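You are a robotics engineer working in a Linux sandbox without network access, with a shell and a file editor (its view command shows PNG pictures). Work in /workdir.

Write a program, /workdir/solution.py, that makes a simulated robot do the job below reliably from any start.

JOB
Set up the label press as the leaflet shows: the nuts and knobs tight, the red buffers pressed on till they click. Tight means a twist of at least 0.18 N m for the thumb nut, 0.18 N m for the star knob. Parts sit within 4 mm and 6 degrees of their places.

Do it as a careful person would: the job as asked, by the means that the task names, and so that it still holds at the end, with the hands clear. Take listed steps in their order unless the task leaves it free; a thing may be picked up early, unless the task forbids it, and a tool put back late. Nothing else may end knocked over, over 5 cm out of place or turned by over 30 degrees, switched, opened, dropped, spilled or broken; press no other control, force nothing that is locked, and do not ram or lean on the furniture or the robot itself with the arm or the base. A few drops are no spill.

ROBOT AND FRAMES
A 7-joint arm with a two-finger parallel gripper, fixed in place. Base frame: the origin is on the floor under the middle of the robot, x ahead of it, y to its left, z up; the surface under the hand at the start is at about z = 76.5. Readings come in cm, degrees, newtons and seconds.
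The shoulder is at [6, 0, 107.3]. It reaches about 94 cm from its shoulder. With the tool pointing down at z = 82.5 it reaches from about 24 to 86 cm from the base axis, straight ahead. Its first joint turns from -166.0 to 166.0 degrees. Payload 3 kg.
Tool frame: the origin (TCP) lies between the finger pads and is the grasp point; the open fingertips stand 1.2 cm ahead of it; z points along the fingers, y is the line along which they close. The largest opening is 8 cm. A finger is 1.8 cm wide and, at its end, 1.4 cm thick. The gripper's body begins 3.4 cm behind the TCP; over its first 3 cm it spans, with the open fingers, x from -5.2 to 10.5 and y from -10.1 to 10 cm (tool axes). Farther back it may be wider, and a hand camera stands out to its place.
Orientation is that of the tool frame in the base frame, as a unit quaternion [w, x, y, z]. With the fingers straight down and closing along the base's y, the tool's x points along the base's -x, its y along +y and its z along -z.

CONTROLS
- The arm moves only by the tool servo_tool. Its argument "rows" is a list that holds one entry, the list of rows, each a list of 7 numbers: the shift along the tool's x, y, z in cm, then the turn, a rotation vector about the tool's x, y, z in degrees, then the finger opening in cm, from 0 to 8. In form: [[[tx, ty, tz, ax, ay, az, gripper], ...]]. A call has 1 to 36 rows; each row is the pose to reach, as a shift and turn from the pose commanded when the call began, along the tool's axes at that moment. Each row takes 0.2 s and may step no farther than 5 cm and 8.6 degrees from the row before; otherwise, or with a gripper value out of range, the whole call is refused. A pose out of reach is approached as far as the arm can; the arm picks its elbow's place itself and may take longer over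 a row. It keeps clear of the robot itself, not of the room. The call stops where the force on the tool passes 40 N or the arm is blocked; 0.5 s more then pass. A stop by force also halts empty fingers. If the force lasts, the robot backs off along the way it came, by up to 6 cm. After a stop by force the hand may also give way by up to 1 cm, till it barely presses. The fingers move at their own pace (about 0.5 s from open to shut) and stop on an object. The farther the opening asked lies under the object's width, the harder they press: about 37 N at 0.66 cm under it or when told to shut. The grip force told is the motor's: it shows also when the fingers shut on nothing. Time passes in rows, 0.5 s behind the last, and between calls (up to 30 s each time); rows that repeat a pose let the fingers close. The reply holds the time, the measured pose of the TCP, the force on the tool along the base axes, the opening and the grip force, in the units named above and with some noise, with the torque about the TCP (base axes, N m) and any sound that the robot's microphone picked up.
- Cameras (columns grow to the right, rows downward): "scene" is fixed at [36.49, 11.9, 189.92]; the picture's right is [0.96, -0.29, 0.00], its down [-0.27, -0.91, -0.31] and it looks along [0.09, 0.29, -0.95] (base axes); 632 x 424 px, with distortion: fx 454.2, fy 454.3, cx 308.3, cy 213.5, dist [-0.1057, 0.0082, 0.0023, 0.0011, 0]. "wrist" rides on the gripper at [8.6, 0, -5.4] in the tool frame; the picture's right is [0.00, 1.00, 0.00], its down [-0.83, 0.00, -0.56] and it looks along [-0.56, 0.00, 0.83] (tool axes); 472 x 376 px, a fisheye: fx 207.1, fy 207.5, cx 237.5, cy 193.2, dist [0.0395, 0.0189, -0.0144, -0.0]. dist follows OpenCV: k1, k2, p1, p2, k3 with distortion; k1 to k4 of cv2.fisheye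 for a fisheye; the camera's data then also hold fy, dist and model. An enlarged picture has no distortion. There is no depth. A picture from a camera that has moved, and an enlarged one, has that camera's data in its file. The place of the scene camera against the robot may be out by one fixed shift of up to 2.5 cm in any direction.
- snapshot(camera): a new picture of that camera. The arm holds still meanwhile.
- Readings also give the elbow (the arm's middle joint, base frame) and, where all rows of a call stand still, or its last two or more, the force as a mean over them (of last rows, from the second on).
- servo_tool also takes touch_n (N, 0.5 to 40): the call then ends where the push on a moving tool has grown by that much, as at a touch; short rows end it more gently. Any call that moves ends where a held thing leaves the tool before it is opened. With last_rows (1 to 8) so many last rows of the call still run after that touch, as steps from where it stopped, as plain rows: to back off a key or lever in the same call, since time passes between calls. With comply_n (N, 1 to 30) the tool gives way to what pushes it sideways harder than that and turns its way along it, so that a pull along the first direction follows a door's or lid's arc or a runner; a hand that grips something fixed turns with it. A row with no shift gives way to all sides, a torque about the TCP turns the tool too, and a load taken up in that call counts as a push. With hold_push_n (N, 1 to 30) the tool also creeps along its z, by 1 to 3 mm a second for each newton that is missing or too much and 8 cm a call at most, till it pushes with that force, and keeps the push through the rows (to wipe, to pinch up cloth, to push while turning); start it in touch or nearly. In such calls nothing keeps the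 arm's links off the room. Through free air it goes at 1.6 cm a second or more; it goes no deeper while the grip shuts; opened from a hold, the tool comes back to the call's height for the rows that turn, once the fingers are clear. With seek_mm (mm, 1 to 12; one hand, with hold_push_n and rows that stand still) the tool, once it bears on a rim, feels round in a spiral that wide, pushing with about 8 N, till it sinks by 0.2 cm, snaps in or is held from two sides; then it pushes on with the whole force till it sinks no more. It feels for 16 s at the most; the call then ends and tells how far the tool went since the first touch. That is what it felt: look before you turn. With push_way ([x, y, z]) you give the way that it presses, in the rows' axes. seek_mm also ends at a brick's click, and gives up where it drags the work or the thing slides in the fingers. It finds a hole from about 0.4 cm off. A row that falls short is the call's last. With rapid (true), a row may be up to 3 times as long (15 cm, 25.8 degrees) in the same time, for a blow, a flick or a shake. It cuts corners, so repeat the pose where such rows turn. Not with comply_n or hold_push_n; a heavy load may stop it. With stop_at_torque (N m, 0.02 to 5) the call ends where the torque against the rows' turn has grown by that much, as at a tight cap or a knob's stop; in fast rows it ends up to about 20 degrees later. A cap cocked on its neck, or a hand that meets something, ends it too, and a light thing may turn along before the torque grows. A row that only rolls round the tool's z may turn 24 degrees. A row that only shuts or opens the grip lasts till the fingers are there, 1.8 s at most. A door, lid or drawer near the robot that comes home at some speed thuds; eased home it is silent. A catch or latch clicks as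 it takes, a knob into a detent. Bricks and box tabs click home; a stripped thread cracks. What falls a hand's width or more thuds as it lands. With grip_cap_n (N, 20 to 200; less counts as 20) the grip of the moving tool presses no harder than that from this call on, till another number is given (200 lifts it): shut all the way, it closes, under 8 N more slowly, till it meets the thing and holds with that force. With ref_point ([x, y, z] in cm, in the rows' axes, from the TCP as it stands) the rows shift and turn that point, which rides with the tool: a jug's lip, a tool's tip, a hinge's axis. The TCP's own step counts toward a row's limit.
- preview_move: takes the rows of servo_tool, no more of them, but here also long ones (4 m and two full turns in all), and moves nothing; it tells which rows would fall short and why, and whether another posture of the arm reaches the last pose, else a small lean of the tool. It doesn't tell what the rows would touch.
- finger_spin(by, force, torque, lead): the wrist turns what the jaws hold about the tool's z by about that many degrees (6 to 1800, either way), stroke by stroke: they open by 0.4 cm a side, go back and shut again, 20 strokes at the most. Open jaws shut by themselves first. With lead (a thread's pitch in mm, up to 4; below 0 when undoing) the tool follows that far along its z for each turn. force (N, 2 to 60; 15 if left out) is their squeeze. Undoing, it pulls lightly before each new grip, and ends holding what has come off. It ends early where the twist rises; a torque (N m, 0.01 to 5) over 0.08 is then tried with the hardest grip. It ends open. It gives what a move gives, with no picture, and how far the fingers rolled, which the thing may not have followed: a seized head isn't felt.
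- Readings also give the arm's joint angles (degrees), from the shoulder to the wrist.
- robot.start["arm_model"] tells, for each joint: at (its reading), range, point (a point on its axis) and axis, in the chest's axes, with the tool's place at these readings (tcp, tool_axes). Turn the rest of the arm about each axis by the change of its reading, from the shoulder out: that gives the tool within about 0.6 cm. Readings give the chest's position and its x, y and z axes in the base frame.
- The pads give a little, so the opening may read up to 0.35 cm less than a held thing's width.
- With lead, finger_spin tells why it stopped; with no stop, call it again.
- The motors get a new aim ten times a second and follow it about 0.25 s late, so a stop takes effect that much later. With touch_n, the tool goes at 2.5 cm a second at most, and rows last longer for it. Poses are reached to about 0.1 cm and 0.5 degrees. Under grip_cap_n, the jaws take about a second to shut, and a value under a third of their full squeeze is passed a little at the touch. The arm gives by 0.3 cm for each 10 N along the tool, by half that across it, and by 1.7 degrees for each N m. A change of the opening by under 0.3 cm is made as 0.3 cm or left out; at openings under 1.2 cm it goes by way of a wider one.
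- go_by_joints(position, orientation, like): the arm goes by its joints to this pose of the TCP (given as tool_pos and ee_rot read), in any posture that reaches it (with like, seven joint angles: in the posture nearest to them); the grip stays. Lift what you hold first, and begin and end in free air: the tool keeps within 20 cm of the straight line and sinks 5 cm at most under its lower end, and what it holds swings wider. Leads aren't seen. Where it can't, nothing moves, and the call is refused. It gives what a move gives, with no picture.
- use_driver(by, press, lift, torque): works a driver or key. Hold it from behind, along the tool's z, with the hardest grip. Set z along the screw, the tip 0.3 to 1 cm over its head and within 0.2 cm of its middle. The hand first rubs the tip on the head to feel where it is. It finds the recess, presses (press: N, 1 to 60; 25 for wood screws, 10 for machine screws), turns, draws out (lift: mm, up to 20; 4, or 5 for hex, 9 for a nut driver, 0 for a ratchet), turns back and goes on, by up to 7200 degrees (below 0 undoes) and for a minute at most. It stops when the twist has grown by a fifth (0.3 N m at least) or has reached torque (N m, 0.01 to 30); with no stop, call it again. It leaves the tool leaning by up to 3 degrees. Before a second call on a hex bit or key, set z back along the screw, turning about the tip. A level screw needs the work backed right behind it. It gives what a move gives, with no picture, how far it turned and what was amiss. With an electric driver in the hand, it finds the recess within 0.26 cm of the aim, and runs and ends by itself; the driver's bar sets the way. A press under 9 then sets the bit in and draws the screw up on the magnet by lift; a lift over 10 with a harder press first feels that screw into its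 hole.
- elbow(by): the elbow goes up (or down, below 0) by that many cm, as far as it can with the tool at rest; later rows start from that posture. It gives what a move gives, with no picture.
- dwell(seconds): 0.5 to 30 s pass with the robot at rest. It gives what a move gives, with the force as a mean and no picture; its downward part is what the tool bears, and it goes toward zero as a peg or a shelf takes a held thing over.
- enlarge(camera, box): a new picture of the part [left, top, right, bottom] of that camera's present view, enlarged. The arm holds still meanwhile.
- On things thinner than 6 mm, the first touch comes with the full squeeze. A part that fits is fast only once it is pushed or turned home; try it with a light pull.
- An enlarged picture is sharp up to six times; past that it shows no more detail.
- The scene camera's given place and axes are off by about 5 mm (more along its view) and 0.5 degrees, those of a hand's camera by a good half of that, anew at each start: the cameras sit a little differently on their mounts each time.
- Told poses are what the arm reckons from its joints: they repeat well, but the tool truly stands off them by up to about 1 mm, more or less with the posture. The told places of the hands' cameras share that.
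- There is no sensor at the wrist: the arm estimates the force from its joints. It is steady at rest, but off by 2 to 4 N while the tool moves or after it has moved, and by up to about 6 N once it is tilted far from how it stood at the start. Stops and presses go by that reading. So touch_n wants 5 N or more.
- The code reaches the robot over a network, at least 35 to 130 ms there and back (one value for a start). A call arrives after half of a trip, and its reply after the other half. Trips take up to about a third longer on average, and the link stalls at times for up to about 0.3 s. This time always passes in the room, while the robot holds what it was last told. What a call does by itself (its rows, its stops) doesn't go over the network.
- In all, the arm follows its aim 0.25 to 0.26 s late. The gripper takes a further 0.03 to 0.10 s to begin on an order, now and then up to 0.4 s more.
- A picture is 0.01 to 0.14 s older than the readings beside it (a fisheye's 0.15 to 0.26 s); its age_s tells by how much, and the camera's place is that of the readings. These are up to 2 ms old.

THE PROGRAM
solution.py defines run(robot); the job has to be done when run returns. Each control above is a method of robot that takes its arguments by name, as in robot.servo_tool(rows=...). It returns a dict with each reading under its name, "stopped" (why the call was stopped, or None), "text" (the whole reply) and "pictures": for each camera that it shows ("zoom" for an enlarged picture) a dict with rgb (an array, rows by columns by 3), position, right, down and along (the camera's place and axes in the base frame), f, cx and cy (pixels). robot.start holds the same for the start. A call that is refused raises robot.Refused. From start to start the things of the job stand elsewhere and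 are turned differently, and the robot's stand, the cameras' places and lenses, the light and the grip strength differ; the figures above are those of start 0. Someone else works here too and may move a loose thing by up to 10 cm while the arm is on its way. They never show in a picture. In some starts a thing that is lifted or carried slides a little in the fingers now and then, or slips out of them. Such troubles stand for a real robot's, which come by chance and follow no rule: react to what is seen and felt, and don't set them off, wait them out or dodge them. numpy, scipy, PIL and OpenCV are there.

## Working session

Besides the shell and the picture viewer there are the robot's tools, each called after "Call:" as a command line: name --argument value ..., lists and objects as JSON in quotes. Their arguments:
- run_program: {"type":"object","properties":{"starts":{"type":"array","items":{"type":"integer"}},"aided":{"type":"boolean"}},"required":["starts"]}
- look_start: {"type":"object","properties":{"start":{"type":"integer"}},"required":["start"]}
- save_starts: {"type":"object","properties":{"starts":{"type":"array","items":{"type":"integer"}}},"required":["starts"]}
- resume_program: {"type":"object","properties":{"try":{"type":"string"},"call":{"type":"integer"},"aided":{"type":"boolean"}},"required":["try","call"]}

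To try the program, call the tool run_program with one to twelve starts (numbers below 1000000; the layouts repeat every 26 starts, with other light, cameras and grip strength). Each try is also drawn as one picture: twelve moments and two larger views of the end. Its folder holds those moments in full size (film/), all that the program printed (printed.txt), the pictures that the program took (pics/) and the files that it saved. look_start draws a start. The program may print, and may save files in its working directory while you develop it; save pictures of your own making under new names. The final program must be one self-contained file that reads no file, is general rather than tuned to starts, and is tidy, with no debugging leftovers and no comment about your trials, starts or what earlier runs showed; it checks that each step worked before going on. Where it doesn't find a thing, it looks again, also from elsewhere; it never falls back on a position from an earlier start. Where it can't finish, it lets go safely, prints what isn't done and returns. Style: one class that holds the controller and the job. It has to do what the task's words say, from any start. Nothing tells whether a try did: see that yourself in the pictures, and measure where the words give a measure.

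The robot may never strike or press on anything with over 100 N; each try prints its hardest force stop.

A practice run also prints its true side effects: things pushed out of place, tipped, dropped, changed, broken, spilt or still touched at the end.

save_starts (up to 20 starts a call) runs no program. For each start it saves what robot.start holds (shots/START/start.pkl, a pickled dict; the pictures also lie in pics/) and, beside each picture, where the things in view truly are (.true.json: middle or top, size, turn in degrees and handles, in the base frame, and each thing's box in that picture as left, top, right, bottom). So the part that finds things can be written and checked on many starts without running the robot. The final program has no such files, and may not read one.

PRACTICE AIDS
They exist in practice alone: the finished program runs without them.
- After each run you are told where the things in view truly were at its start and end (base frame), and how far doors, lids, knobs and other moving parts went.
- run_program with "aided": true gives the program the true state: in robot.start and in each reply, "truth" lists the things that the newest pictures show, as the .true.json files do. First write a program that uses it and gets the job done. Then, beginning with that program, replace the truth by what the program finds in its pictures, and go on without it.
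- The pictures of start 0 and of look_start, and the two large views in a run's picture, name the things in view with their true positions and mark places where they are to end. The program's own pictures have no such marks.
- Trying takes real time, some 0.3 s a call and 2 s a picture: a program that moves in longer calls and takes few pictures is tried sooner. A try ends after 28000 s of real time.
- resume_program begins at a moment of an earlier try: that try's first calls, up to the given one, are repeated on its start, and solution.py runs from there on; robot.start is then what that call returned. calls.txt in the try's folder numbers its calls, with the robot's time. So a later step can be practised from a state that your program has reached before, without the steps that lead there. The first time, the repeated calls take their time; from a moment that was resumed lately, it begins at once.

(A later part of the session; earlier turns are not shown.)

View /workdir/runs/037_start193/film.png

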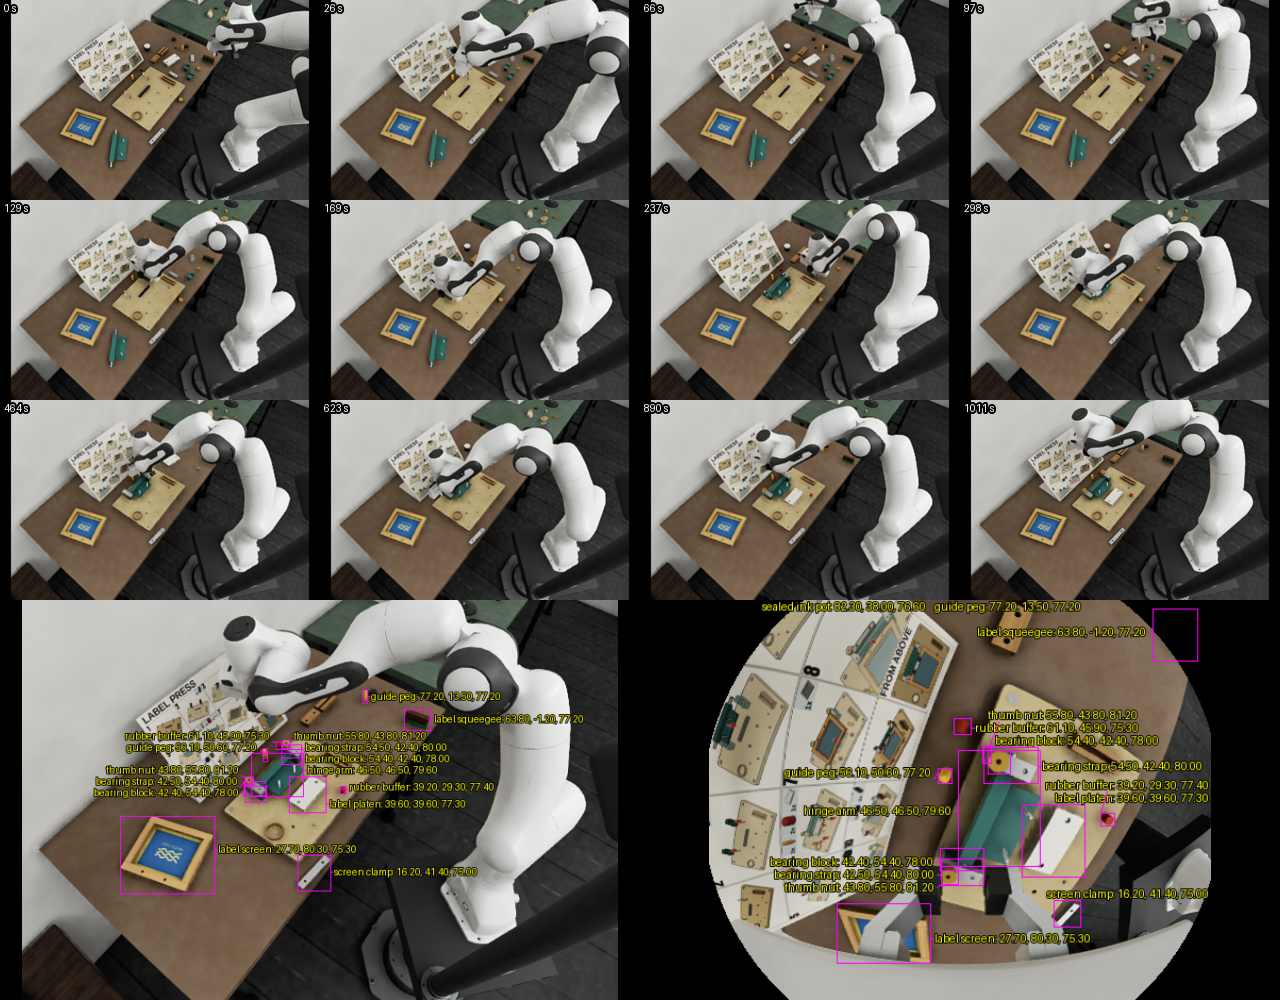

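View /workdir/runs/037_start193/pics/462_zoom.png

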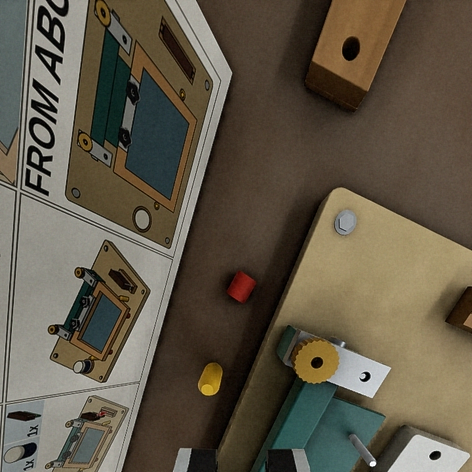

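```bash
cd /workdir && wc -l src/*.py && sed -n 1,520p src/d_job.py
```

```text
   319 src/a_geo.py
   330 src/b_models.py
   270 src/c_vision.py
  1031 src/d_job.py
  1950 total


# ---------------------------------------------------------------- the robot and its job

BOARD_HEIGHT = 76.5
TALLEST_PART = 5.5
# The hand's roll, tilt and distance for the pictures from which the camera's mount is found.
BOARD_VIEWS = ((-90, 0, 27), (0, -10, 22), (0, 25, 30), (90, 25, 22), (180, 28, 28), (180, 0, 20))
TILTS = (0, 10, -10, 20, -20, 25, -25, 30, 35, 40, 45, 50, 55, 60, 70, 80)
# A hand that leans farther while it presses down brings the forearm too near the table.
PRESSING_TILTS = (0, 15, -15, 30, 42)
# Styles of grasp: how much wider than the thing the fingers open, the hand's skew against it, how far short
# of the grip an outstretched hand stays, and a penalty.
STYLES = [(1.4, (0, 0, 0), 0, 0), (0.7, (0, 0, 0), 0, 4),
          *[(1.6 + skew / 20, (0, 0, skew * s), 0, 8 + skew / 5) for skew in (15, 30) for s in SIDES],
          *[(1.4 + skew / 12, (skew * s, 0, 0), 0, 8 + skew / 4) for skew in (12, 20, 33) for s in SIDES],
          *[(1.4, (0, 0, 0), short, 12 + 6 * short) for short in (0.5, 0.9)]]
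SCREWED = ("nut", "knob")
PRESSED = ("buffer",)
TIPPY = ("peg", "squeegee")
TWIST = 0.3
PITCH_MM = 1.0
SPIN = 880
SPIN_HEIGHT = 1.6
WANDERED_ELBOW = 50
ATTEMPTS = 25
PATIENCE = 6
# The quality of a thing whose pose is known better than a look from above could tell.
SURE = 2.0


def closings(thing, hold):
    """The headings and slopes of the hand with which the fingers close squarely on a grip."""
    if hold.across is not None:
        ways = [thing.T[:3, :3] @ hold.across]
    elif abs(thing.T[2, 2]) > 0.9:
        ways = [(thing.T @ upright(0, 0, 0, yaw))[:3, 0] for yaw in range(0, 180, 15)]
    else:
        ways = [unit(np.cross(thing.T[:3, 2], Z))]
    return [(heading(s * way) - 90, np.degrees(np.arcsin(s * way[2])))
            for way in ways for s in SIDES if abs(way[2]) < 0.65]


def like_poses(part, T):
    """The poses in which a part serves as well as in T."""
    return [T @ upright(0, 0, 0, yaw) for yaw in range(0, 360, part.period if part.period > 90 else 15)]


def settled(part, T, levels):
    """The pose made level, if the part lies nearly level at about one of these heights."""
    up = np.sign(T[2, 2]) * T[:3, 2]
    flat = about(apply(T, part.middle), turn_between(up, Z)) @ T
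    gap = min((level - apply(flat, part.corners)[:, 2].min() for level in levels), key=abs)
    return raised(flat, gap) if np.hypot(*up[:2]) < max(0.1, 0.5 / part.size.max()) and abs(gap) < 0.25 else T


def strain(T):
    """How awkward a pose is for the arm."""
    wrist, roll = wrist_of(T)
    return (max(0, np.linalg.norm(wrist - SHOULDER) - 70) * 0.6 + max(0, abs(roll - 45) - 140) / 15
            + max(0, overbend(T, wrist) - 5) / 8 + hand_lean(T) / 10)


def release_room(relief, T, width):
    """The hand's headroom in a pose when it lets go of something that wide."""
    return headroom(relief, hand_points(T, min(8.0, width + 1.0)))


def suits(part, T, width, relief):
    """Whether the hand can put a part home in this pose."""
    lean = 2.5 if part.name in SCREWED else 12 if part.name in PRESSED else 26
    return hand_lean(T) < lean and abs(T[2, 1]) < 0.15 and in_reach(T) and release_room(relief, T, width) > 0.03


def middle_of(thing):
    return apply(thing.T, thing.part.middle)


def corners_of(thing):
    return apply(thing.T, thing.part.corners)


class LabelPress:
    """Finds the parts of the label press and puts them together as the leaflet shows."""

    def __init__(self, robot):
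        self.robot = robot
        self.troubles = (RuntimeError, ValueError, cv2.error, robot.Refused)
        self.offset = np.zeros(3)
        self.read(robot.start)
        self.home = dict(position=list(self.reply["tool_pos"]), orientation=list(self.reply["ee_rot"]),
                         like=list(self.reply["joint angles"]))
        self.opening = 8.0
        self.mount = np.eye(4)
        self.table = BOARD_HEIGHT - BOARD_THICKNESS
        self.table_colour = None
        self.board = None
        self.things = []
        self.ground = None
        self.held = None
        self.shunned = []
        self.puzzles = []
        self.random = np.random.default_rng(0)
        self.done = 0

    # ------------------------------------------------------------ moving

    def read(self, reply):
        """Takes in a reply. The offset brings told tool poses into the frame of the camera's told places."""
        self.reply = reply
        self.tool = np.eye(4)
        self.tool[:3, :3] = Rotation.from_quat(np.roll(reply["ee_rot"], -1)).as_matrix()
        self.tool[:3, 3] = reply["tool_pos"] + self.offset
        return reply

    def rows(self, poses):
        steps = [inverse(self.tool) @ T for T in poses]
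        return [[[*map(float, step[:3, 3]), *map(float, turn_of(step)), float(self.opening)] for step in steps]]

    def follow(self, poses, **options):
        """Goes through the poses; False if something stopped it."""
        for first in range(0, len(poses), 35):
            if self.read(self.robot.servo_tool(rows=self.rows(poses[first:first + 35]), **options))["stopped"]:
                if "as was asked" not in self.reply["stopped"]: print("   stopped:", self.reply["stopped"][:150], self.reply["time"])  # dev
                return False
            if "out of reach" in self.reply["text"]:
                print("   short:", self.reply["text"].split("out of reach")[1][:170], self.reply["joint angles"])  # dev
                break
        return True

    def passable(self, poses):
        """Whether the arm can go through the poses from its present posture."""
        rows = np.array(self.rows(poses[::-(1 + len(poses) // 36)][::-1]))
        turns = rows[0, :, 3:6]
        for before, turn in zip(turns, turns[1:]):
            if np.linalg.norm(turn - before) > 180:
                turn -= 360 * unit(turn)
        text = self.robot.preview_move(rows=rows.tolist())["text"]
        if "fall short" in text: print("   preview", len(turns), text[17:230], self.reply["joint angles"])  # dev
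        return "fall short" not in text

    def go(self, poses):
        """Goes through the poses in free air, and checks that the hand got there with all that it held."""
        arrived = self.follow(poses + poses[-1:])
        if self.held and not self.holding():
            raise RuntimeError(f"the {self.held.part.name} slipped out of the fingers")
        miss = inverse(poses[-1]) @ self.tool
        if not arrived or np.linalg.norm(miss[:3, 3]) > 0.8 or np.linalg.norm(turn_of(miss)) > 4:
            print("   miss", miss[:3, 3].round(1), turn_of(miss).round(0), self.reply["joint angles"], self.reply["stopped"])  # dev
            self.shunned.append(poses[-1])
            raise RuntimeError("the arm did not get where it was sent")

    def move(self, goal, pace=4.3):
        self.go(between(self.tool, goal, pace))

    def set_fingers(self, opening):
        self.opening = opening
        self.follow([self.tool] * 3)

    def relief(self, margin=0.0, without=(), extra=()):
        relief = relief_of([t for t in self.things if not any(t is w for w in without)] + list(extra), self.table)
        return cv2.dilate(relief, disk(margin / CELL)) if margin else relief

    def moving_points(self, T):
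        points = [hand_points(T, self.held.hold.width if self.held else self.opening)]
        if self.held:
            points.append(apply(T @ self.held.inside, self.held.part.points))
        return np.vstack(points)

    def routes(self, goal, relief):
        """Ways that lead straight up, across above everything, and straight down to the goal; the best first."""
        def drawn_in(T):
            outward = (T[:3, 3] - SHOULDER) * (1, 1, 0)
            return pose(-unit(outward) * np.clip(np.linalg.norm(outward) - 58, 0, 20)) @ T

        def levelled(T):
            return hand_pose(drawn_in(T)[:3, 3], hand_yaw(T))

        def legs(stops):
            return [T for a, b in zip(stops, stops[1:]) for T in between(a, b)]

        def at_least(T, z):
            return raised(T, max(0, z - T[2, 3]))

        options = []
        for detour in ([], [drawn_in(self.tool)], [drawn_in(goal)], [drawn_in(self.tool), drawn_in(goal)],
                       [levelled(self.tool), levelled(goal)]):
            stops = [self.tool, *detour, goal]
            z = max(T[2, 3] - headroom(relief, self.moving_points(T)) for T in [self.tool] + legs(stops)) + 1.5
            stops = [at_least(T, z) for T in stops]
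            poses = legs([self.tool, stops[0]]) + stops[:1] + legs(stops) + stops[-1:] + legs([stops[-1], goal])
            options.append((10 * sum(not in_reach(T, 0.3) for T in poses) + z + 0.3 * len(poses), poses))
        return [poses for _, poses in sorted(options, key=lambda option: option[0])]

    def straighten(self):
        """Takes the arm back to its first posture."""
        height = self.home["position"][2]
        self.follow(between(self.tool, raised(self.tool, height - self.tool[2, 3])))
        if self.tool[2, 3] > height - 4:
            with contextlib.suppress(self.robot.Refused):
                self.read(self.robot.go_by_joints(**self.home))
                print("   straightened", self.reply["joint angles"], self.reply["stopped"])  # dev

    def travel(self, goal):
        """Goes to a pose, high enough on the way to clear any loose part, as one may have been moved."""
        relief = np.maximum(self.relief(1.0), self.table + TALLEST_PART - 0.5)
        for again in (False, True):
            if again:
                self.straighten()
            for poses in self.routes(goal, relief):
                if self.passable(poses):
                    self.go(poses)
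                    return
        self.shunned.append(goal)
        raise RuntimeError("the arm finds no way to where it has to go")

    def dislike(self, T):
        """How awkward a pose is, the more so where the hand has failed before."""
        return strain(T) + sum(3.0 for bad in self.shunned if np.linalg.norm((bad - T)[:2, 3]) < 1.5
                               and np.linalg.norm(turn_of(inverse(bad) @ T)) < 20)

    # ------------------------------------------------------------ looking

    def view_of(self, picture):
        view = make_view(picture)
        tool = view.T @ inverse(LENS)
        self.tool, self.offset = tool, self.offset + tool[:3, 3] - self.tool[:3, 3]
        view.T = view.T @ self.mount
        boxes = finger_boxes(self.reply["width"]) + BODY_BOXES[:2]
        view.hand = moved(self.tool, shape(*[brick(*spans) for spans in boxes])).solids
        return view

    def snapshot(self):
        return self.view_of(self.robot.snapshot(camera="wrist")["pictures"]["wrist"])

    def enlarge(self, middle, half):
        middle = np.clip(middle, half, PICTURE_SIZE - half)
        frame_box = [int(v) for v in (*(middle - half), *(middle + half))]
        return self.view_of(self.robot.enlarge(camera="wrist", box=frame_box)["pictures"]["zoom"])

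    def close_up(self, points):
        """A picture that holds these points."""
        wide = make_view(self.robot.start["pictures"]["wrist"])
        wide.T = self.tool @ LENS @ self.mount
        pixels = project(wide, points).clip(0, PICTURE_SIZE)
        half = max(np.ptp(pixels, axis=0).max() / 2 + 12, 40)
        return self.snapshot() if half > 140 else self.enlarge((pixels.min(0) + pixels.max(0)) / 2, half)

    def look_at(self, point, distance, turn=0.0, side=Z):
        """Brings the camera to that side of a point, turned by about that much from how it stands."""
        if abs(self.reply["joint angles"][2]) > WANDERED_ELBOW and not self.held:
            self.straighten()
        relief, options = self.relief(2.0), []
        for change, tilt, extra in itertools.product(range(-180, 180, 15), (-12, 0, 14, 28, 40), (0, 6, 12)):
            T = eye_pose(point, distance + extra, hand_yaw(self.tool) + turn + change, tilt)
            aside = np.linalg.norm(unit((T @ LENS)[:3, 3] - point) - unit(side))
            options.append((abs(change) / 90 + 4.8 * aside + extra / 3, T))
        for _, T in sorted(options, key=lambda option: option[0]):
            if in_reach(T) and self.dislike(T) < strain(T) + 1 and headroom(relief, self.moving_points(T)) > 2.5:
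                self.travel(T)
                return True
        return False

    def calibrate(self):
        """Finds the board, and with it how the camera sits on the hand."""
        view = self.snapshot()
        places = [(x, y, BOARD_HEIGHT) for x, y in ((45, 35), (55, 0), (10, 55), (45, -35))]
        while True:
            self.table_colour = np.median(log_colours(view.rgb[PALM].reshape(-1, 3)), 0) + TABLE_ON_WHITE
            merit, T = find_board(top_view(view, (*self.tool[:2, 3], BOARD_HEIGHT), 70, 0.5, self.table_colour))
            if merit > 0.5 and self.study_board(T):
                return
            if not places:
                raise RuntimeError("the board was not found")
            self.look_at(T[:3, 3] if merit > 0.2 and len(places) == 4 else np.array(places[-1]), 40)
            places.pop()
            view = self.snapshot()

    def study_board(self, T):
        """Looks at the board from all sides and fits its pose together with the camera's mount."""
        loose = (1, 1, 1, 0, 0, 3)
        self.mount = np.eye(4)
        self.look_at(T[:3, 3], 38)
        wide, close = [self.snapshot()], []
        _, T = find_board(top_view(wide[0], T[:3, 3], 40, 0.5, self.table_colour))
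        T = fit(wide, BOARD_RIM, T, loose, (1.5, 1.0, 0.6, 0.3)).T
        self.things = [Record(part=BOARD, T=T, fixed=True)]
        facing = heading(T[:3, 3] - SHOULDER) + 180
        for roll, tilt, distance in BOARD_VIEWS:
            eye = eye_pose(T[:3, 3], distance, facing + roll, tilt, 20)
            if in_reach(eye) and self.follow(between(self.tool, eye) + [eye]):
                wide.append(self.snapshot())
                close.append(self.enlarge(PICTURE_SIZE / 2 - (0, 70), 110))
        rough = fit(wide, BOARD_RIM, T, loose, (1.8, 1.4, 1.0, 0.7, 0.5, 0.3), mount_spread=(0.5,) * 6)
        for view in close:
            view.T = view.T @ rough.mount
        T = max((fit(wide, BOARD.shape, rough.T @ upright(0, 0, 0, yaw), loose, (0.2,)) for yaw in (0, 180)),
                key=lambda fitted: fitted.support).T
        fine = fit(wide + close, BOARD.shape, T, loose, (0.3, 0.2, 0.15, 0.1, 0.06), mount_spread=(0.5,) * 6)
        print("board", fine.T[:3, 3].round(2), "support %.2f" % fine.support)  # dev
        if fine.support < 0.6 or len(close) < 4:
            return False
        self.mount, self.table = rough.mount @ fine.mount, fine.T[2, 3] - BOARD_THICKNESS
        self.board = Record(part=BOARD, T=fine.T, fixed=True)
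        self.things = [self.board]
        beside = np.array([self.on_table(x * s, y) for s in SIDES for x in range(21, 28) for y in range(-15, 16)])
        colours = []
        for view in wide:
            pixels = project(view, beside)
            seen = in_picture(view, pixels) & ~hidden(beside, view.T[:3, 3], view.hand, 0)
            colours.append(log_colours(sample(view.rgb, pixels[None])[0][seen]))
        self.table_colour = np.median(np.vstack(colours), 0)
        return True

    def on_table(self, x, y):
        return apply(self.board.T, (x, y, -BOARD_THICKNESS))

    def levels_at(self, place, margin):
        """The heights at which a thing may lie at a place."""
        beyond = (np.abs(apply(inverse(self.board.T), (*place, 0))[:2]) - BOARD.size[:2] / 2).max()
        return [self.table] * int(beyond > -margin) + [self.table + BOARD_THICKNESS] * int(beyond <= margin)

    def screens(self, point, radius, without=None):
        """The solids near a point that may hide something."""
        return [s for t in self.things if t is not without for s in solids_of(t)
                if np.linalg.norm(np.clip(point, s.corners.min(0), s.corners.max(0)) - point) < radius]

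    def scan(self, point, distance, turn=0.0, afresh=None):
        """Looks at the table round a point and brings the list of things up to date; one kind is sought afresh."""
        if not self.look_at(point, distance, turn):
            return
        view = self.enlarge(PICTURE_SIZE / 2 - (0, 70), 125)
        height = view.T[2, 3] - self.table
        top = top_view(view, (*point[:2], self.table), 0.85 * height, 0.05 + 0.002 * height, self.table_colour)
        taken = off_table(top)
        for thing in self.things:
            if thing.fixed:
                taken |= grown(top, shadow(top, thing.part.solids[thing is self.board:], thing.T), 0.2)
        screens = moved(self.board.T, shape(solids=BOARD.solids[:1])).solids
        kept, rivals, doubtful = [], [], []
        for thing in self.things:
            if thing.fixed or thing.quality == SURE or not in_view(top, thing):
                kept.append(thing)
            elif (checked := judge(top, thing, taken, screens, (0.2, 0.2, 0, 0, 0, 3))).quality > 0.72:
                (rivals if thing.part is afresh else kept).append(checked)
            else:
                doubtful.append(thing)
        for thing in kept:
            if not thing.fixed:
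                taken |= grown(top, shadow(top, thing.part.solids, thing.T), 0.25)
        self.things = kept + recognise(top, [STAND, *PARTS.values()], taken, self.levels_at, screens, rivals)
        for thing in self.things[len(kept):]:
            taken |= thing.cover
        for thing in doubtful:
            if (coloured(top, thing.part.colours) & ~taken)[shadow(top, thing.part.solids, thing.T)].mean() > 0.4:
                thing.quality = min(thing.quality, 0.5)
                self.things.append(thing)

    def survey(self, turn=0.0):
        """Looks over the whole table."""
        for x, y, distance in ((-36, 6, 40), (0, -4, 36), (30, -6, 32), (46, 4, 32), (34, 20, 34), (0, 16, 36)):
            self.scan(self.on_table(x, y), distance, turn)
            turn = 0.0

    def examine(self, part, point, hints=()):
        """Looks for a part round a point from three sides, as it may be propped on something; None if it isn't seen."""
        tops, facing = [], heading(point - SHOULDER)
        for side in (180, 70, -70):
            if self.look_at(point, 24 + part.size.max() / 2, side=apply(upright(0, 0, 0, facing + side), (0.45, 0, 1))):
                view = self.enlarge(PICTURE_SIZE / 2 - (0, 60), 110)
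                tops.append(top_view(view, point, 13 + part.size.max() / 2, 0.1, self.table_colour))
        known = [t for t in self.things if t.fixed or t.quality > 0.8]
        if len(tops) < 2:
            return None
        screens = [s for t in known if np.linalg.norm(middle_of(t) - point) < 25
                   for s in moved(t.T, t.part.shape).solids]
        seen = find_propped(part, tops, known, self.table, screens, hints, self.random)
        print("  examined", part.name, "support %.2f merit %.2f" % (seen.support, seen.merit), apply(seen.T, part.middle).round(1), "tilt %.0f" % np.degrees(np.arccos(np.clip(seen.T[2, 2], -1, 1))))  # dev
        if seen.merit < 0.42:
            return None
        thing = Record(part=part, T=settled(part, seen.T, self.levels_at(seen.T[:2, 3], 3.0)), fixed=False,
                       quality=SURE if seen.merit > 0.65 else 0.85)
        self.things = [t for t in self.things if t.fixed or t.quality > 0.8
                       or np.linalg.norm(middle_of(t) - middle_of(thing)) > part.size.max() / 2] + [thing]
        return thing

    def missing(self, part):
        """Whether fewer parts of a kind are known than the press needs."""
        known = sum(t.part is part and (t.fixed or t.quality > 0.55) for t in self.things)
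        return known < sum(name == part.name for name, _, _ in STEPS)

    def search(self, part, near=None):
        """Looks for a missing part: round where it went missing, all over the table, and on the press."""
        if near is not None and self.missing(part):
            self.examine(part, near)
        if self.missing(part):
            self.survey(90)
        for place in ((-9, 5, 0), (9, 5, 0), (0, -7, 0)):
            if self.missing(part):
                self.examine(part, apply(self.board.T, place))

    def find_leaflet(self):
        for turn, least in ((0, 0.8), (90, 0.8), (90, 0.65), (90, 0.55)):
            self.look_at(self.on_table(0, 20), 42, turn)
            top = top_view(self.snapshot(), self.on_table(0, 25), 55, 0.3, self.table_colour)
            found = find_leaflet(top, self.board.T)
            print("leaflet", (inverse(self.board.T) @ found.T)[:2, 3].round(1), "support %.2f" % found.support)  # dev
            if found.support > least:
                self.things.append(Record(part=LEAFLET, T=found.T, fixed=True))
                return
        raise RuntimeError("the leaflet was not found")

    def get_bearings(self):
        """Finds the board, the leaflet and the loose parts; the table reaches at least as far as they do."""
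        self.calibrate()
        self.move(raised(self.tool, 12))
        self.find_leaflet()
        self.survey()
        corners = np.vstack([corners_of(t) for t in self.things if t.fixed or t.quality > 0.7])
        self.ground = paint(MAP_SIZE, [(corners[:, :2] - MAP_CORNER) / CELL]) > 0
        print([(t.part.name, round(t.quality, 2)) for t in self.things if not t.fixed])  # dev
        return True

    def remeasure(self, thing):
        """Measures the pose of a placed part anew, from two sides."""
        views = []
        for turn in (0, 90):
            if self.look_at(middle_of(thing), 20, turn):
                views.append(self.close_up(corners_of(thing)))
        seen = fit(views, thing.part.shape, thing.T, (0.15, 0.15, 0.02, 0.2, 0.05, 1), (0.25, 0.15, 0.1, 0.06),
                   thing.T[:3, :3], self.screens(middle_of(thing), 15, thing))
        print("  remeasured support %.2f" % seen.support, seen.change.round(2))  # dev
        if seen.support > 0.4:
            thing.T = seen.T

    def locate(self, name, goals):
        """The handiest loose part of a kind, freshly seen from near by."""
        def trouble(thing):
            plan = self.plan(thing, goals)
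            return (plan.cost if plan else 20) + 60 * max(0, 0.7 - thing.quality)

        part, middle = PARTS[name], None
        for turn in (0, 90):
            if not self.loose(name):
                self.search(part, middle)
            if self.loose(name):
                middle = middle_of(min(self.loose(name), key=trouble))
                for distance in (18 + part.size.max(), 36):
                    self.scan(middle, distance, turn, part)
                    thing = min((t for t in self.loose(name) if t.quality > 0.55), default=None,
                                key=lambda t: np.linalg.norm(middle_of(t) - middle))
                    if thing and np.linalg.norm(middle_of(thing) - middle) < 12:
                        puzzling = any(np.linalg.norm(middle_of(thing) - place) < 1.5 for place in self.puzzles)
                        return thing if thing.quality > 0.72 and not puzzling else self.verified(thing) or thing
                self.things = [t for t in self.things if t.fixed or t.part is not part or t.quality > 0.55]
        raise RuntimeError(f"no loose {name} was found")

    def verified(self, thing):
        """A doubtful thing as it is seen from three sides, or None."""
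        if thing.quality == SURE:
            return thing
        thing.quality = min(thing.quality, 0.6)
        return self.examine(thing.part, middle_of(thing), [thing.T])

    def find_stray(self, name):
        """A loose part that lies on the board, or None; those of the named kind come last."""
        strays = [t for t in self.things if not t.fixed and t.part.grips and self.on_board(t)]
        for stray in sorted(strays, key=lambda t: t.part.name == name):
            thing = self.verified(stray)
            if thing is not stray:
                self.forget(stray)
            if thing:
                return thing
        return None

    def on_board(self, thing):
        return (np.abs(apply(inverse(self.board.T), corners_of(thing))[:, :2]) < BOARD.size[:2] / 2 - 0.3).all(1).any()

    def loose(self, name):
        return [t for t in self.things if t.part.name == name and not t.fixed]

    def placed(self, name):
        return next(t for t in self.things if t.part.name == name and t.fixed)

    def forget(self, thing):
        self.things = [t for t in self.things if t is not thing]

    # ------------------------------------------------------------ planning

    def grasps(self, thing, without=(), extra=()):
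        """The ways to take a thing, the best first. A skewed grasp turns the thing as the fingers shut."""
        relief, others = self.relief(0, without, extra), self.relief(0, [thing, *without], extra)
        roomy, out = np.maximum(relief, self.relief(0.6, [thing, *without], extra)), []
        sunk = min(0, headroom(others, apply(thing.T, thing.part.points))) - 0.3
        for (spare, turn, short, penalty), hold in itertools.product(STYLES, thing.part.grips):
            if any(turn) and hold.width > 3 or any(grasp.cost < penalty + hold.cost - 6 for grasp in out):
                continue
            point = apply(thing.T, hold.point)
            rolls = hold.across is None and abs(thing.T[2, 2]) < 0.9
            highest = min(hold.depth - 0.7, -0.35 if rolls else 1.0)
            tilts = [tilt for tilt in TILTS if tilt >= 40 or not short]
            for (yaw, slope), tilt in itertools.product(closings(thing, hold), tilts):
                axes, opening = upright(0, 0, 0, yaw), min(8.0, hold.width + spare + abs(slope) / 12)
                level, skew = hand_pose(point - short * axes[:3, 0], yaw, tilt), apply(axes, turn)
                T, after = about(point, skew) @ about(point, slope * axes[:3, 0]) @ level, about(point, skew) @ thing.T
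                jams = any(turn) and headroom(others, apply(after, thing.part.points)) < sunk
                if jams or not in_reach(raised(T, 0.5)):
                    continue
                points, tips = hand_points(T, opening), finger_points(level, opening)[:, 2].min()
                least, most = max(0.0, 0.16 - headroom(relief, points)), point[2] + highest - tips
                for lift in np.arange(least, min(most, least + 1.0), 0.3):
                    cost = penalty + hold.cost + self.dislike(T) + 0.8 * lift + 1.5 * (headroom(roomy, points) < -lift)
                    out.append(Record(T=raised(T, lift), inside=inverse(raised(T, lift)) @ after, hold=hold,
                                      opening=opening, skew=skew, cost=cost))
        return sorted(out, key=lambda grasp: grasp.cost)

    def ease(self, thing, without=(), extra=()):
        """The cost of the best way to take a thing."""
        return min((grasp.cost for grasp in self.grasps(thing, without, extra)), default=40)
```

```bash
cd /workdir && sed -n 520,790p src/d_job.py
```

```text
    def plan(self, thing, goals):
        """The best grasp with which a thing can be brought straight to one of the goals, or None."""
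        relief, roomy = self.relief(without=[thing]), self.relief(0.5, without=[thing])
        best = None
        for grasp in self.grasps(thing):
            if grasp.cost > (best.cost if best else 9):
                break
            for goal in goals if hand_lean(goals[0] @ inverse(grasp.inside)) < 26 else []:
                T = goal @ inverse(grasp.inside)
                cost = grasp.cost + self.dislike(T) + abs(wrist_of(T)[1] - wrist_of(grasp.T)[1]) / 400
                if thing.part.name in SCREWED:
                    cost += abs(wrist_of(T)[1] - 170) / 60
                if not (best and cost > best.cost) and suits(thing.part, T, grasp.hold.width, relief):
                    cost += 1.5 * (release_room(roomy, T, grasp.hold.width) < 0)
                    if not (best and cost > best.cost):
                        best = Record(grasp=grasp, goal=goal, cost=cost)
        return best

    def free_spots(self, part, near, without=(), avoid=None):
        """A few places on the table with room for a part and for the hand, the handiest first."""
        def distances(free):
            return cv2.distanceTransform(free.astype(np.uint8), cv2.DIST_L2, 5)[map_cells(spots)] * CELL

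        spots = np.array([self.on_table(x, y) for x in range(-50, 51) for y in range(-16, 21)])
        relief, out = self.relief(without=without), []
        room = distances(self.ground & (relief <= self.table + 0.01))
        wanted, least = np.linalg.norm(part.size[:2]) / 2 + 4, part.size[:2].min() / 2 + 0.5
        reach = np.linalg.norm((spots - SHOULDER)[:, :2], axis=1)
        cost = (np.clip(wanted - room, 0, None) + np.clip(13 - distances(relief < self.table + 3.5), 0, None) / 3
                + np.clip(np.abs(reach - 57) - 13, 0, None) / 2 + np.linalg.norm(spots - near, axis=1) / 30)
        if avoid is not None:
            cost += np.clip(16 - np.linalg.norm(spots - avoid, axis=1), 0, None)
        for index in np.argsort(cost):
            if room[index] > least and len(out) < 6 and all(np.linalg.norm(spots[index] - s.point) > 6 for s in out):
                out.append(Record(point=spots[index], cost=cost[index]))
        return out

    def landing(self, part, inside, width, spots, relief, as_taken):
        """The best way to set a held part down on one of the spots, or None.

        It is stood upright, or at a slant from which it falls upright. Failing that, a part that is upside down
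        is laid on its side, a flat one is stood on its end, or the part is put down with the hand tilted as it
        was taken. A part that isn't upright is given room for the leaning hand that is to take it next.
        """
        def fits(T):
            return in_reach(T) and release_room(relief, T, width) > -0.05

        def lies_clear(T):
            on_table = self.ground[map_cells(apply(T, (part.corners + part.middle) / 2))].all()
            return on_table and headroom(relief, apply(T, part.points)) > -0.05

        level = heading((-inside[2, 2], inside[0, 2]))
        base = part.corners[part.corners[:, 2] < 0.01]
        tipping = heading((part.middle[2], np.ptp(base[:, :2], axis=0).min() / 2))
        slants = [(slant, slant / 4) for slant in range(0, int(np.clip(tipping - 7, 1, 41)), 5)]
        if min(abs(level), abs(wrap(level - as_taken))) > 125:
            slants += [(90 + slant, 15 + slant / 4) for slant in range(0, 21 if part.name in SCREWED else 36, 5)]
        ways = [(level - np.sign(level) * slant, 0, penalty) for slant, penalty in slants if abs(inside[1, 2]) < 0.3]
        on_end = part.period > 0 and abs(inside[1, 2]) > 0.9
        ways += [(heading((-s * inside[2, 0], s * inside[0, 0])), 0, 20) for s in SIDES if on_end]
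        best, ways = None, ways + [(as_taken, 0, 40), (as_taken, 0.6, 60)]
        for (tilt, gap, penalty), spot, yaw in itertools.product(ways, spots, range(0, 360, 30)):
            if -35 < tilt < 95 and not (best and penalty + spot.cost > best.cost):
                goal = hand_pose((0, 0, 0), yaw, tilt) @ inside
                foot = (*apply(goal, part.middle)[:2], apply(goal, part.corners)[:, 2].min() - gap)
                goal[:3, 3] += spot.point - foot
                T = goal @ inverse(inside)
                cost = penalty + spot.cost + self.dislike(T) + abs(wrist_of(T)[1] - 70) / 300
                if not (best and cost > best.cost) and fits(T) and lies_clear(goal):
                    if abs(goal[2, 2]) < 0.4:
                        up, turn, lean = (3, 180, 70) if on_end else (1, 0, -22)
                        later = hand_pose(apply(goal, part.middle) + up * Z, heading(goal[:3, 2]) + turn, lean)
                        cost += 8 * (not fits(later))
                    if not (best and cost > best.cost):
                        best = Record(goal=goal, cost=cost)
        return best

    def plan_shift(self, thing, avoid=None):
        """The best grasp with which a thing can be set down on a free spot, or None."""
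        spots = self.free_spots(thing.part, middle_of(thing), [thing], avoid)
        relief, best, tried = self.relief(0.3, without=[thing]), None, set()
        for grasp in self.grasps(thing) if spots else []:
            way = (*grasp.inside[:3, 2].round(1), *apply(grasp.inside, thing.part.middle).round(1)[[0, 2]])
            if way not in tried and not (best and grasp.cost + spots[0].cost > best.cost):
                tried.add(way)
                landing = self.landing(thing.part, grasp.inside, grasp.hold.width, spots, relief, hand_tilt(grasp.T))
                if landing and not (best and grasp.cost + landing.cost > best.cost):
                    best = Record(grasp=grasp, spots=spots, cost=grasp.cost + landing.cost)
        return best

    def touches(self, thing, relief):
        """Ways to press on the top of a thing, with the shut fingertips or with one of the open ones."""
        own, points = relief_of([thing], self.table), apply(thing.T, thing.part.points)
        tops = points[cv2.erode(own, disk(0.5 / CELL))[map_cells(points)] > points[:, 2].max() - 0.3]
        _, spread = np.unique(np.rint(tops[:, :2] * 9 / thing.part.size.max()), return_index=True, axis=0)
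        places = [apply(thing.T, hold.point) for hold in thing.part.grips] + list(tops[spread])
        relief, out = np.maximum(relief, own), []
        for point, yaw, tilt, side in itertools.product(places, range(0, 360, 15), PRESSING_TILTS, (0, *SIDES)):
            point, opening = np.array([*point[:2], own[map_cells(point)]]), 8.0 * abs(side)
            T = hand_pose(point, yaw, tilt) @ pose((0.9 * np.sign(tilt), 4.7 * side, -1.2))
            if in_reach(T) and headroom(relief, hand_points(T, opening)) > -0.2:
                cost = self.dislike(T) + np.linalg.norm((point - middle_of(thing))[:2]) + 3 * abs(side)
                out.append(Record(T=T, point=point, opening=opening, cost=cost))
        return sorted(out, key=lambda touch: touch.cost)[:400]

    def plan_drag(self, thing):
        """A way to slide a thing into the open under the fingertips, if possible without tipping it over, or None."""
        relief, roomy = self.relief(without=[thing]), self.relief(0.4, without=[thing])
        footprint, points = relief_of([thing], self.table) > self.table + 0.01, apply(thing.T, thing.part.points)
        touches, best = self.touches(thing, roomy), None
        for length, way in itertools.product((3, 6, 10), range(0, 360, 30)) if touches else []:
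            shifts = np.arange(length, 0, -1)[:, None] * upright(0, 0, 0, way)[:3, 0]
            if not self.ground[map_cells(middle_of(thing) + shifts[0])] or any(
                    headroom(relief, points + shift) < -0.2 for shift in shifts):
                continue
            after = self.ease(Record(part=thing.part, T=pose(shifts[0]) @ thing.T), [thing]) + length / 3
            for touch in touches:
                tips = not footprint[map_cells(touch.point + 0.5 * (touch.point[2] - self.table) * shifts[-1])]
                cost = after + touch.cost + 5 * tips
                if cost < (best.cost if best else 40) and all(
                        in_reach(pose(s) @ touch.T) and headroom(roomy, hand_points(touch.T, touch.opening) + s) > 0.1
                        for s in shifts):
                    best = Record(T=touch.T, opening=touch.opening, shift=shifts[0], cost=cost)
        return best

    def boxed_in(self, part, goal):
        """The loose things that would be hard to take with a part at its goal."""
        loose, placed = [t for t in self.things if not t.fixed and t.part.grips], [Record(part=part, T=goal)]
        near = [t for t in loose if t.quality > 0.7 and np.linalg.norm(middle_of(t) - goal[:3, 3]) < 24]
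        return [t for t in near if self.ease(t, [o for o in loose if o is not t], placed)
                > max(8, self.ease(t, [o for o in loose if o is not t]) + 2)]

    # ------------------------------------------------------------ handling

    def holding(self):
        return self.held is not None and self.opening == 0 and self.reply["width"] > self.held.hold.width - 0.7

    def held_pose(self):
        return self.tool @ self.held.inside

    def confirm(self, thing):
        """Measures the pose of a thing from just above it, and checks that it lies the way up that was thought."""
        part, view, screens = thing.part, self.close_up(corners_of(thing)), self.screens(middle_of(thing), 10, thing)
        turns = [(0, 0, 0)] + (part.overturns if thing.quality < SURE else [])
        seen, *others = [fit([view], part.shape, thing.T @ about(part.middle, turn), (0.2, 0.2, 0, 0, 0, 3),
                             (0.3, 0.2, 0.1, 0.06), screens=screens) for turn in turns]
        print("  confirm", part.name, "support %.2f" % seen.support, seen.change.round(2)[[0, 1, 5]], [round(o.evidence - seen.evidence) for o in others])  # dev
        for other in others:
            if other.support > 0.5 and other.evidence > seen.evidence + 5:
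                thing.T, thing.quality = other.T, SURE
                raise RuntimeError(f"the {part.name} lies the other way up")
        if seen.support < 0.45:
            self.puzzles.append(middle_of(thing))
            self.forget(thing)
            raise RuntimeError(f"the {part.name} is not where it was")
        thing.T = seen.T

    def pick(self, thing, grasp):
        """Takes a thing up, after a last look from just above it."""
        part, inside = thing.part, inverse(grasp.T) @ thing.T
        self.opening = grasp.opening
        self.travel(raised(grasp.T, corners_of(thing)[:, 2].max() + 3.0 - grasp.T[2, 3]))
        print("  pick", part.name, "tilt %.0f" % hand_lean(grasp.T), "roll %.0f" % wrist_of(grasp.T)[1], "w", grasp.hold.width, "cost %.1f" % grasp.cost)  # dev
        self.confirm(thing)
        thing.quality = 0.7
        goal = thing.T @ inverse(inside)
        above = raised(goal, self.tool[2, 3] - goal[2, 3] - 0.6)
        self.shunned.append(goal)
        if not self.follow([above] + between(above, goal, 0.5) + [goal] * 2, touch_n=10):
            if np.linalg.norm((self.tool - goal)[:3, 3]) > 0.3:
                raise RuntimeError(f"the fingers met something on their way to the {part.name}")
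            self.move(raised(self.tool, 0.2))
        self.set_fingers(0.0)
        inside = inverse(self.tool) @ about(apply(thing.T, grasp.hold.point), grasp.skew) @ thing.T
        inside[1, 3] -= apply(inside, grasp.hold.point)[1]
        self.held = Record(part=part, hold=grasp.hold, inside=inside, tilt=hand_tilt(goal))
        print("   width", self.reply["width"], "grip", self.reply["grip_force"], "F", self.reply["force"], "at", apply(inside, grasp.hold.point).round(2))  # dev
        self.forget(thing)
        if not self.holding():
            raise RuntimeError(f"the fingers missed the {part.name}")
        self.shunned.pop()
        self.move(raised(self.tool, 2.0), 0.7)

    def check_hold(self):
        """Measures how the held part sits in the fingers, where it may have slid or turned."""
        part, before, axes = self.held.part, self.held_pose(), self.tool[:3, :3]
        view = self.close_up(np.vstack([apply(raised(before, z), part.corners) for z in (-0.8, 0.2)]))
        pivot = pose(apply(before, self.held.hold.point)) @ turned_only(self.tool)
        reaches = (0.3, 0.2, 0.12, 0.08, 0.05)
        firm = fit([view], part.shape, before, (0.15, 0.1, 0.03, 1, 1, 2), reaches, axes)
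        slips = [(0, 0, 0)] if firm.support > 0.8 else itertools.product((0, 0.5, -0.5), (0, 0.5, 1), (0, 10, -10))
        starts = [pivot @ pose((x, 0, z), (0, turn, 0)) @ inverse(pivot) @ before for x, z, turn in slips]
        slid = max((fit([view], part.shape, T, (0.4, 0.1, 0.4, 2, 6, 2), (0.4, *reaches), axes) for T in starts),
                   key=lambda fitted: fitted.support)
        seen = slid if slid.support > firm.support + max(0.07, 0.3 * (1 - firm.support)) else firm
        print("   in hand %.2f" % firm.support, firm.change.round(2), "| free %.2f" % slid.support, ((slid.T - before)[:3, 3] @ axes).round(2), (turn_of(slid.T @ inverse(before)) @ axes).round(1), "SLID" * (seen is slid))  # dev
        if seen.support < 0.45:
            raise RuntimeError(f"the {part.name} can't be made out in the fingers")
        self.held.inside = inverse(self.tool) @ seen.T

    def hover(self, goal):
        """Brings the held part over its goal and measures the hold; tells how high it has to start."""
        entry = -headroom(self.relief(0.6), apply(goal, self.held.part.points))
        self.travel(raised(goal, entry + 1.3) @ inverse(self.held.inside))
        self.check_hold()
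        return entry

    def downward(self):
        return [float(v) for v in -self.tool[2, :3]]

    def gap_to(self, goal):
        return float(self.held_pose()[2, 3] - goal[2, 3])

    def lower(self, goal, force=7):
        """Lowers the held part on to its goal till it touches; tells how far above the goal it stopped."""
        seat = goal @ inverse(self.held.inside)
        start = raised(seat, self.tool[2, 3] - seat[2, 3] - 0.1)
        self.follow(between(self.tool, start) + between(start, raised(seat, -0.7), 0.2), touch_n=force)
        print("   lowered: gap %.2f" % self.gap_to(goal), "off", (inverse(goal) @ self.held_pose())[:2, 3].round(2), turn_of(inverse(goal) @ self.held_pose()).round(1), "F", self.reply["force"], self.reply.get("sound", ""))  # dev
        return self.gap_to(goal)

    def push(self, goal):
        """Presses the held part down lightly; tells how far above the goal it then is."""
        self.follow([self.tool] * 8, hold_push_n=8, push_way=self.downward())
        print("   push: gap %.2f" % self.gap_to(goal), "off", (inverse(goal) @ self.held_pose())[:2, 3].round(2), "F", self.reply["force"])  # dev
        return self.gap_to(goal)

    def feel_in(self, goal, force=10):
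        """Feels round for the hole, pressing straight down; tells how far above the goal the part then is."""
        self.follow([self.tool] * 3, hold_push_n=force, seek_mm=3, push_way=self.downward())
        print("   seek: gap %.2f" % self.gap_to(goal), "off", (inverse(goal) @ self.held_pose())[:2, 3].round(2), "F", self.reply["force"], [l for l in self.reply["text"].split("\n") if "click" in l or "sound" in l or "heard" in l])  # dev
        return self.gap_to(goal)

    def start_thread(self, goal):
        """Turns the held nut or knob on its stud under a light push; tells whether it then resists a light pull."""
        if self.gap_to(goal) > 0.9:
            return False
        axis, turn = self.held_pose(), min(270, wrist_of(self.tool)[1] + 95)
        self.follow([axis @ upright(0, 0, 0, -angle) @ inverse(self.held.inside) for angle in np.arange(8, turn, 8)],
                    hold_push_n=6)
        before = self.tool
        print("   rolled: gap %.2f" % self.gap_to(goal), "off", (inverse(goal) @ self.held_pose())[:2, 3].round(2), "F", self.reply["force"])  # dev
        self.follow(between(before, raised(before, 0.45), 0.15))
        rise = self.tool[2, 3] - before[2, 3]
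        print("   pulled: rise %.2f" % rise, "F", self.reply["force"])  # dev
        self.follow([raised(self.tool, -0.27)] * 2)
        return rise < 0.27

    def press_home(self, goal):
        """Presses the held buffer on to its pin; tells whether it clicked."""
        for force in (20, 30):
            self.feel_in(goal, force)
            if "snap" in self.reply["text"] or "click" in self.reply["text"]:
                return True
        return self.gap_to(goal) < 0.1

    def seat(self, goal):
        """Brings the held part on to its studs or into its seat."""
        name = self.held.part.name
        for _ in range(3):
            entry = self.hover(goal)
            hand = raised(goal, 0.6 if name in SCREWED else 0.25) @ inverse(self.held.inside)
            if not suits(self.held.part, hand, self.held.hold.width, self.relief()):
                raise RuntimeError(f"the {name} has turned in the fingers")
            for height in (0.9, 0.65, 0.4):
                self.move(raised(goal, entry + height) @ inverse(self.held.inside), 0.3)
            print("   over: entry %.2f" % entry, "off", (inverse(goal) @ self.held_pose())[:2, 3].round(2))  # dev
            gap = self.lower(goal)
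            if name in SCREWED:
                seated = self.start_thread(goal)
```

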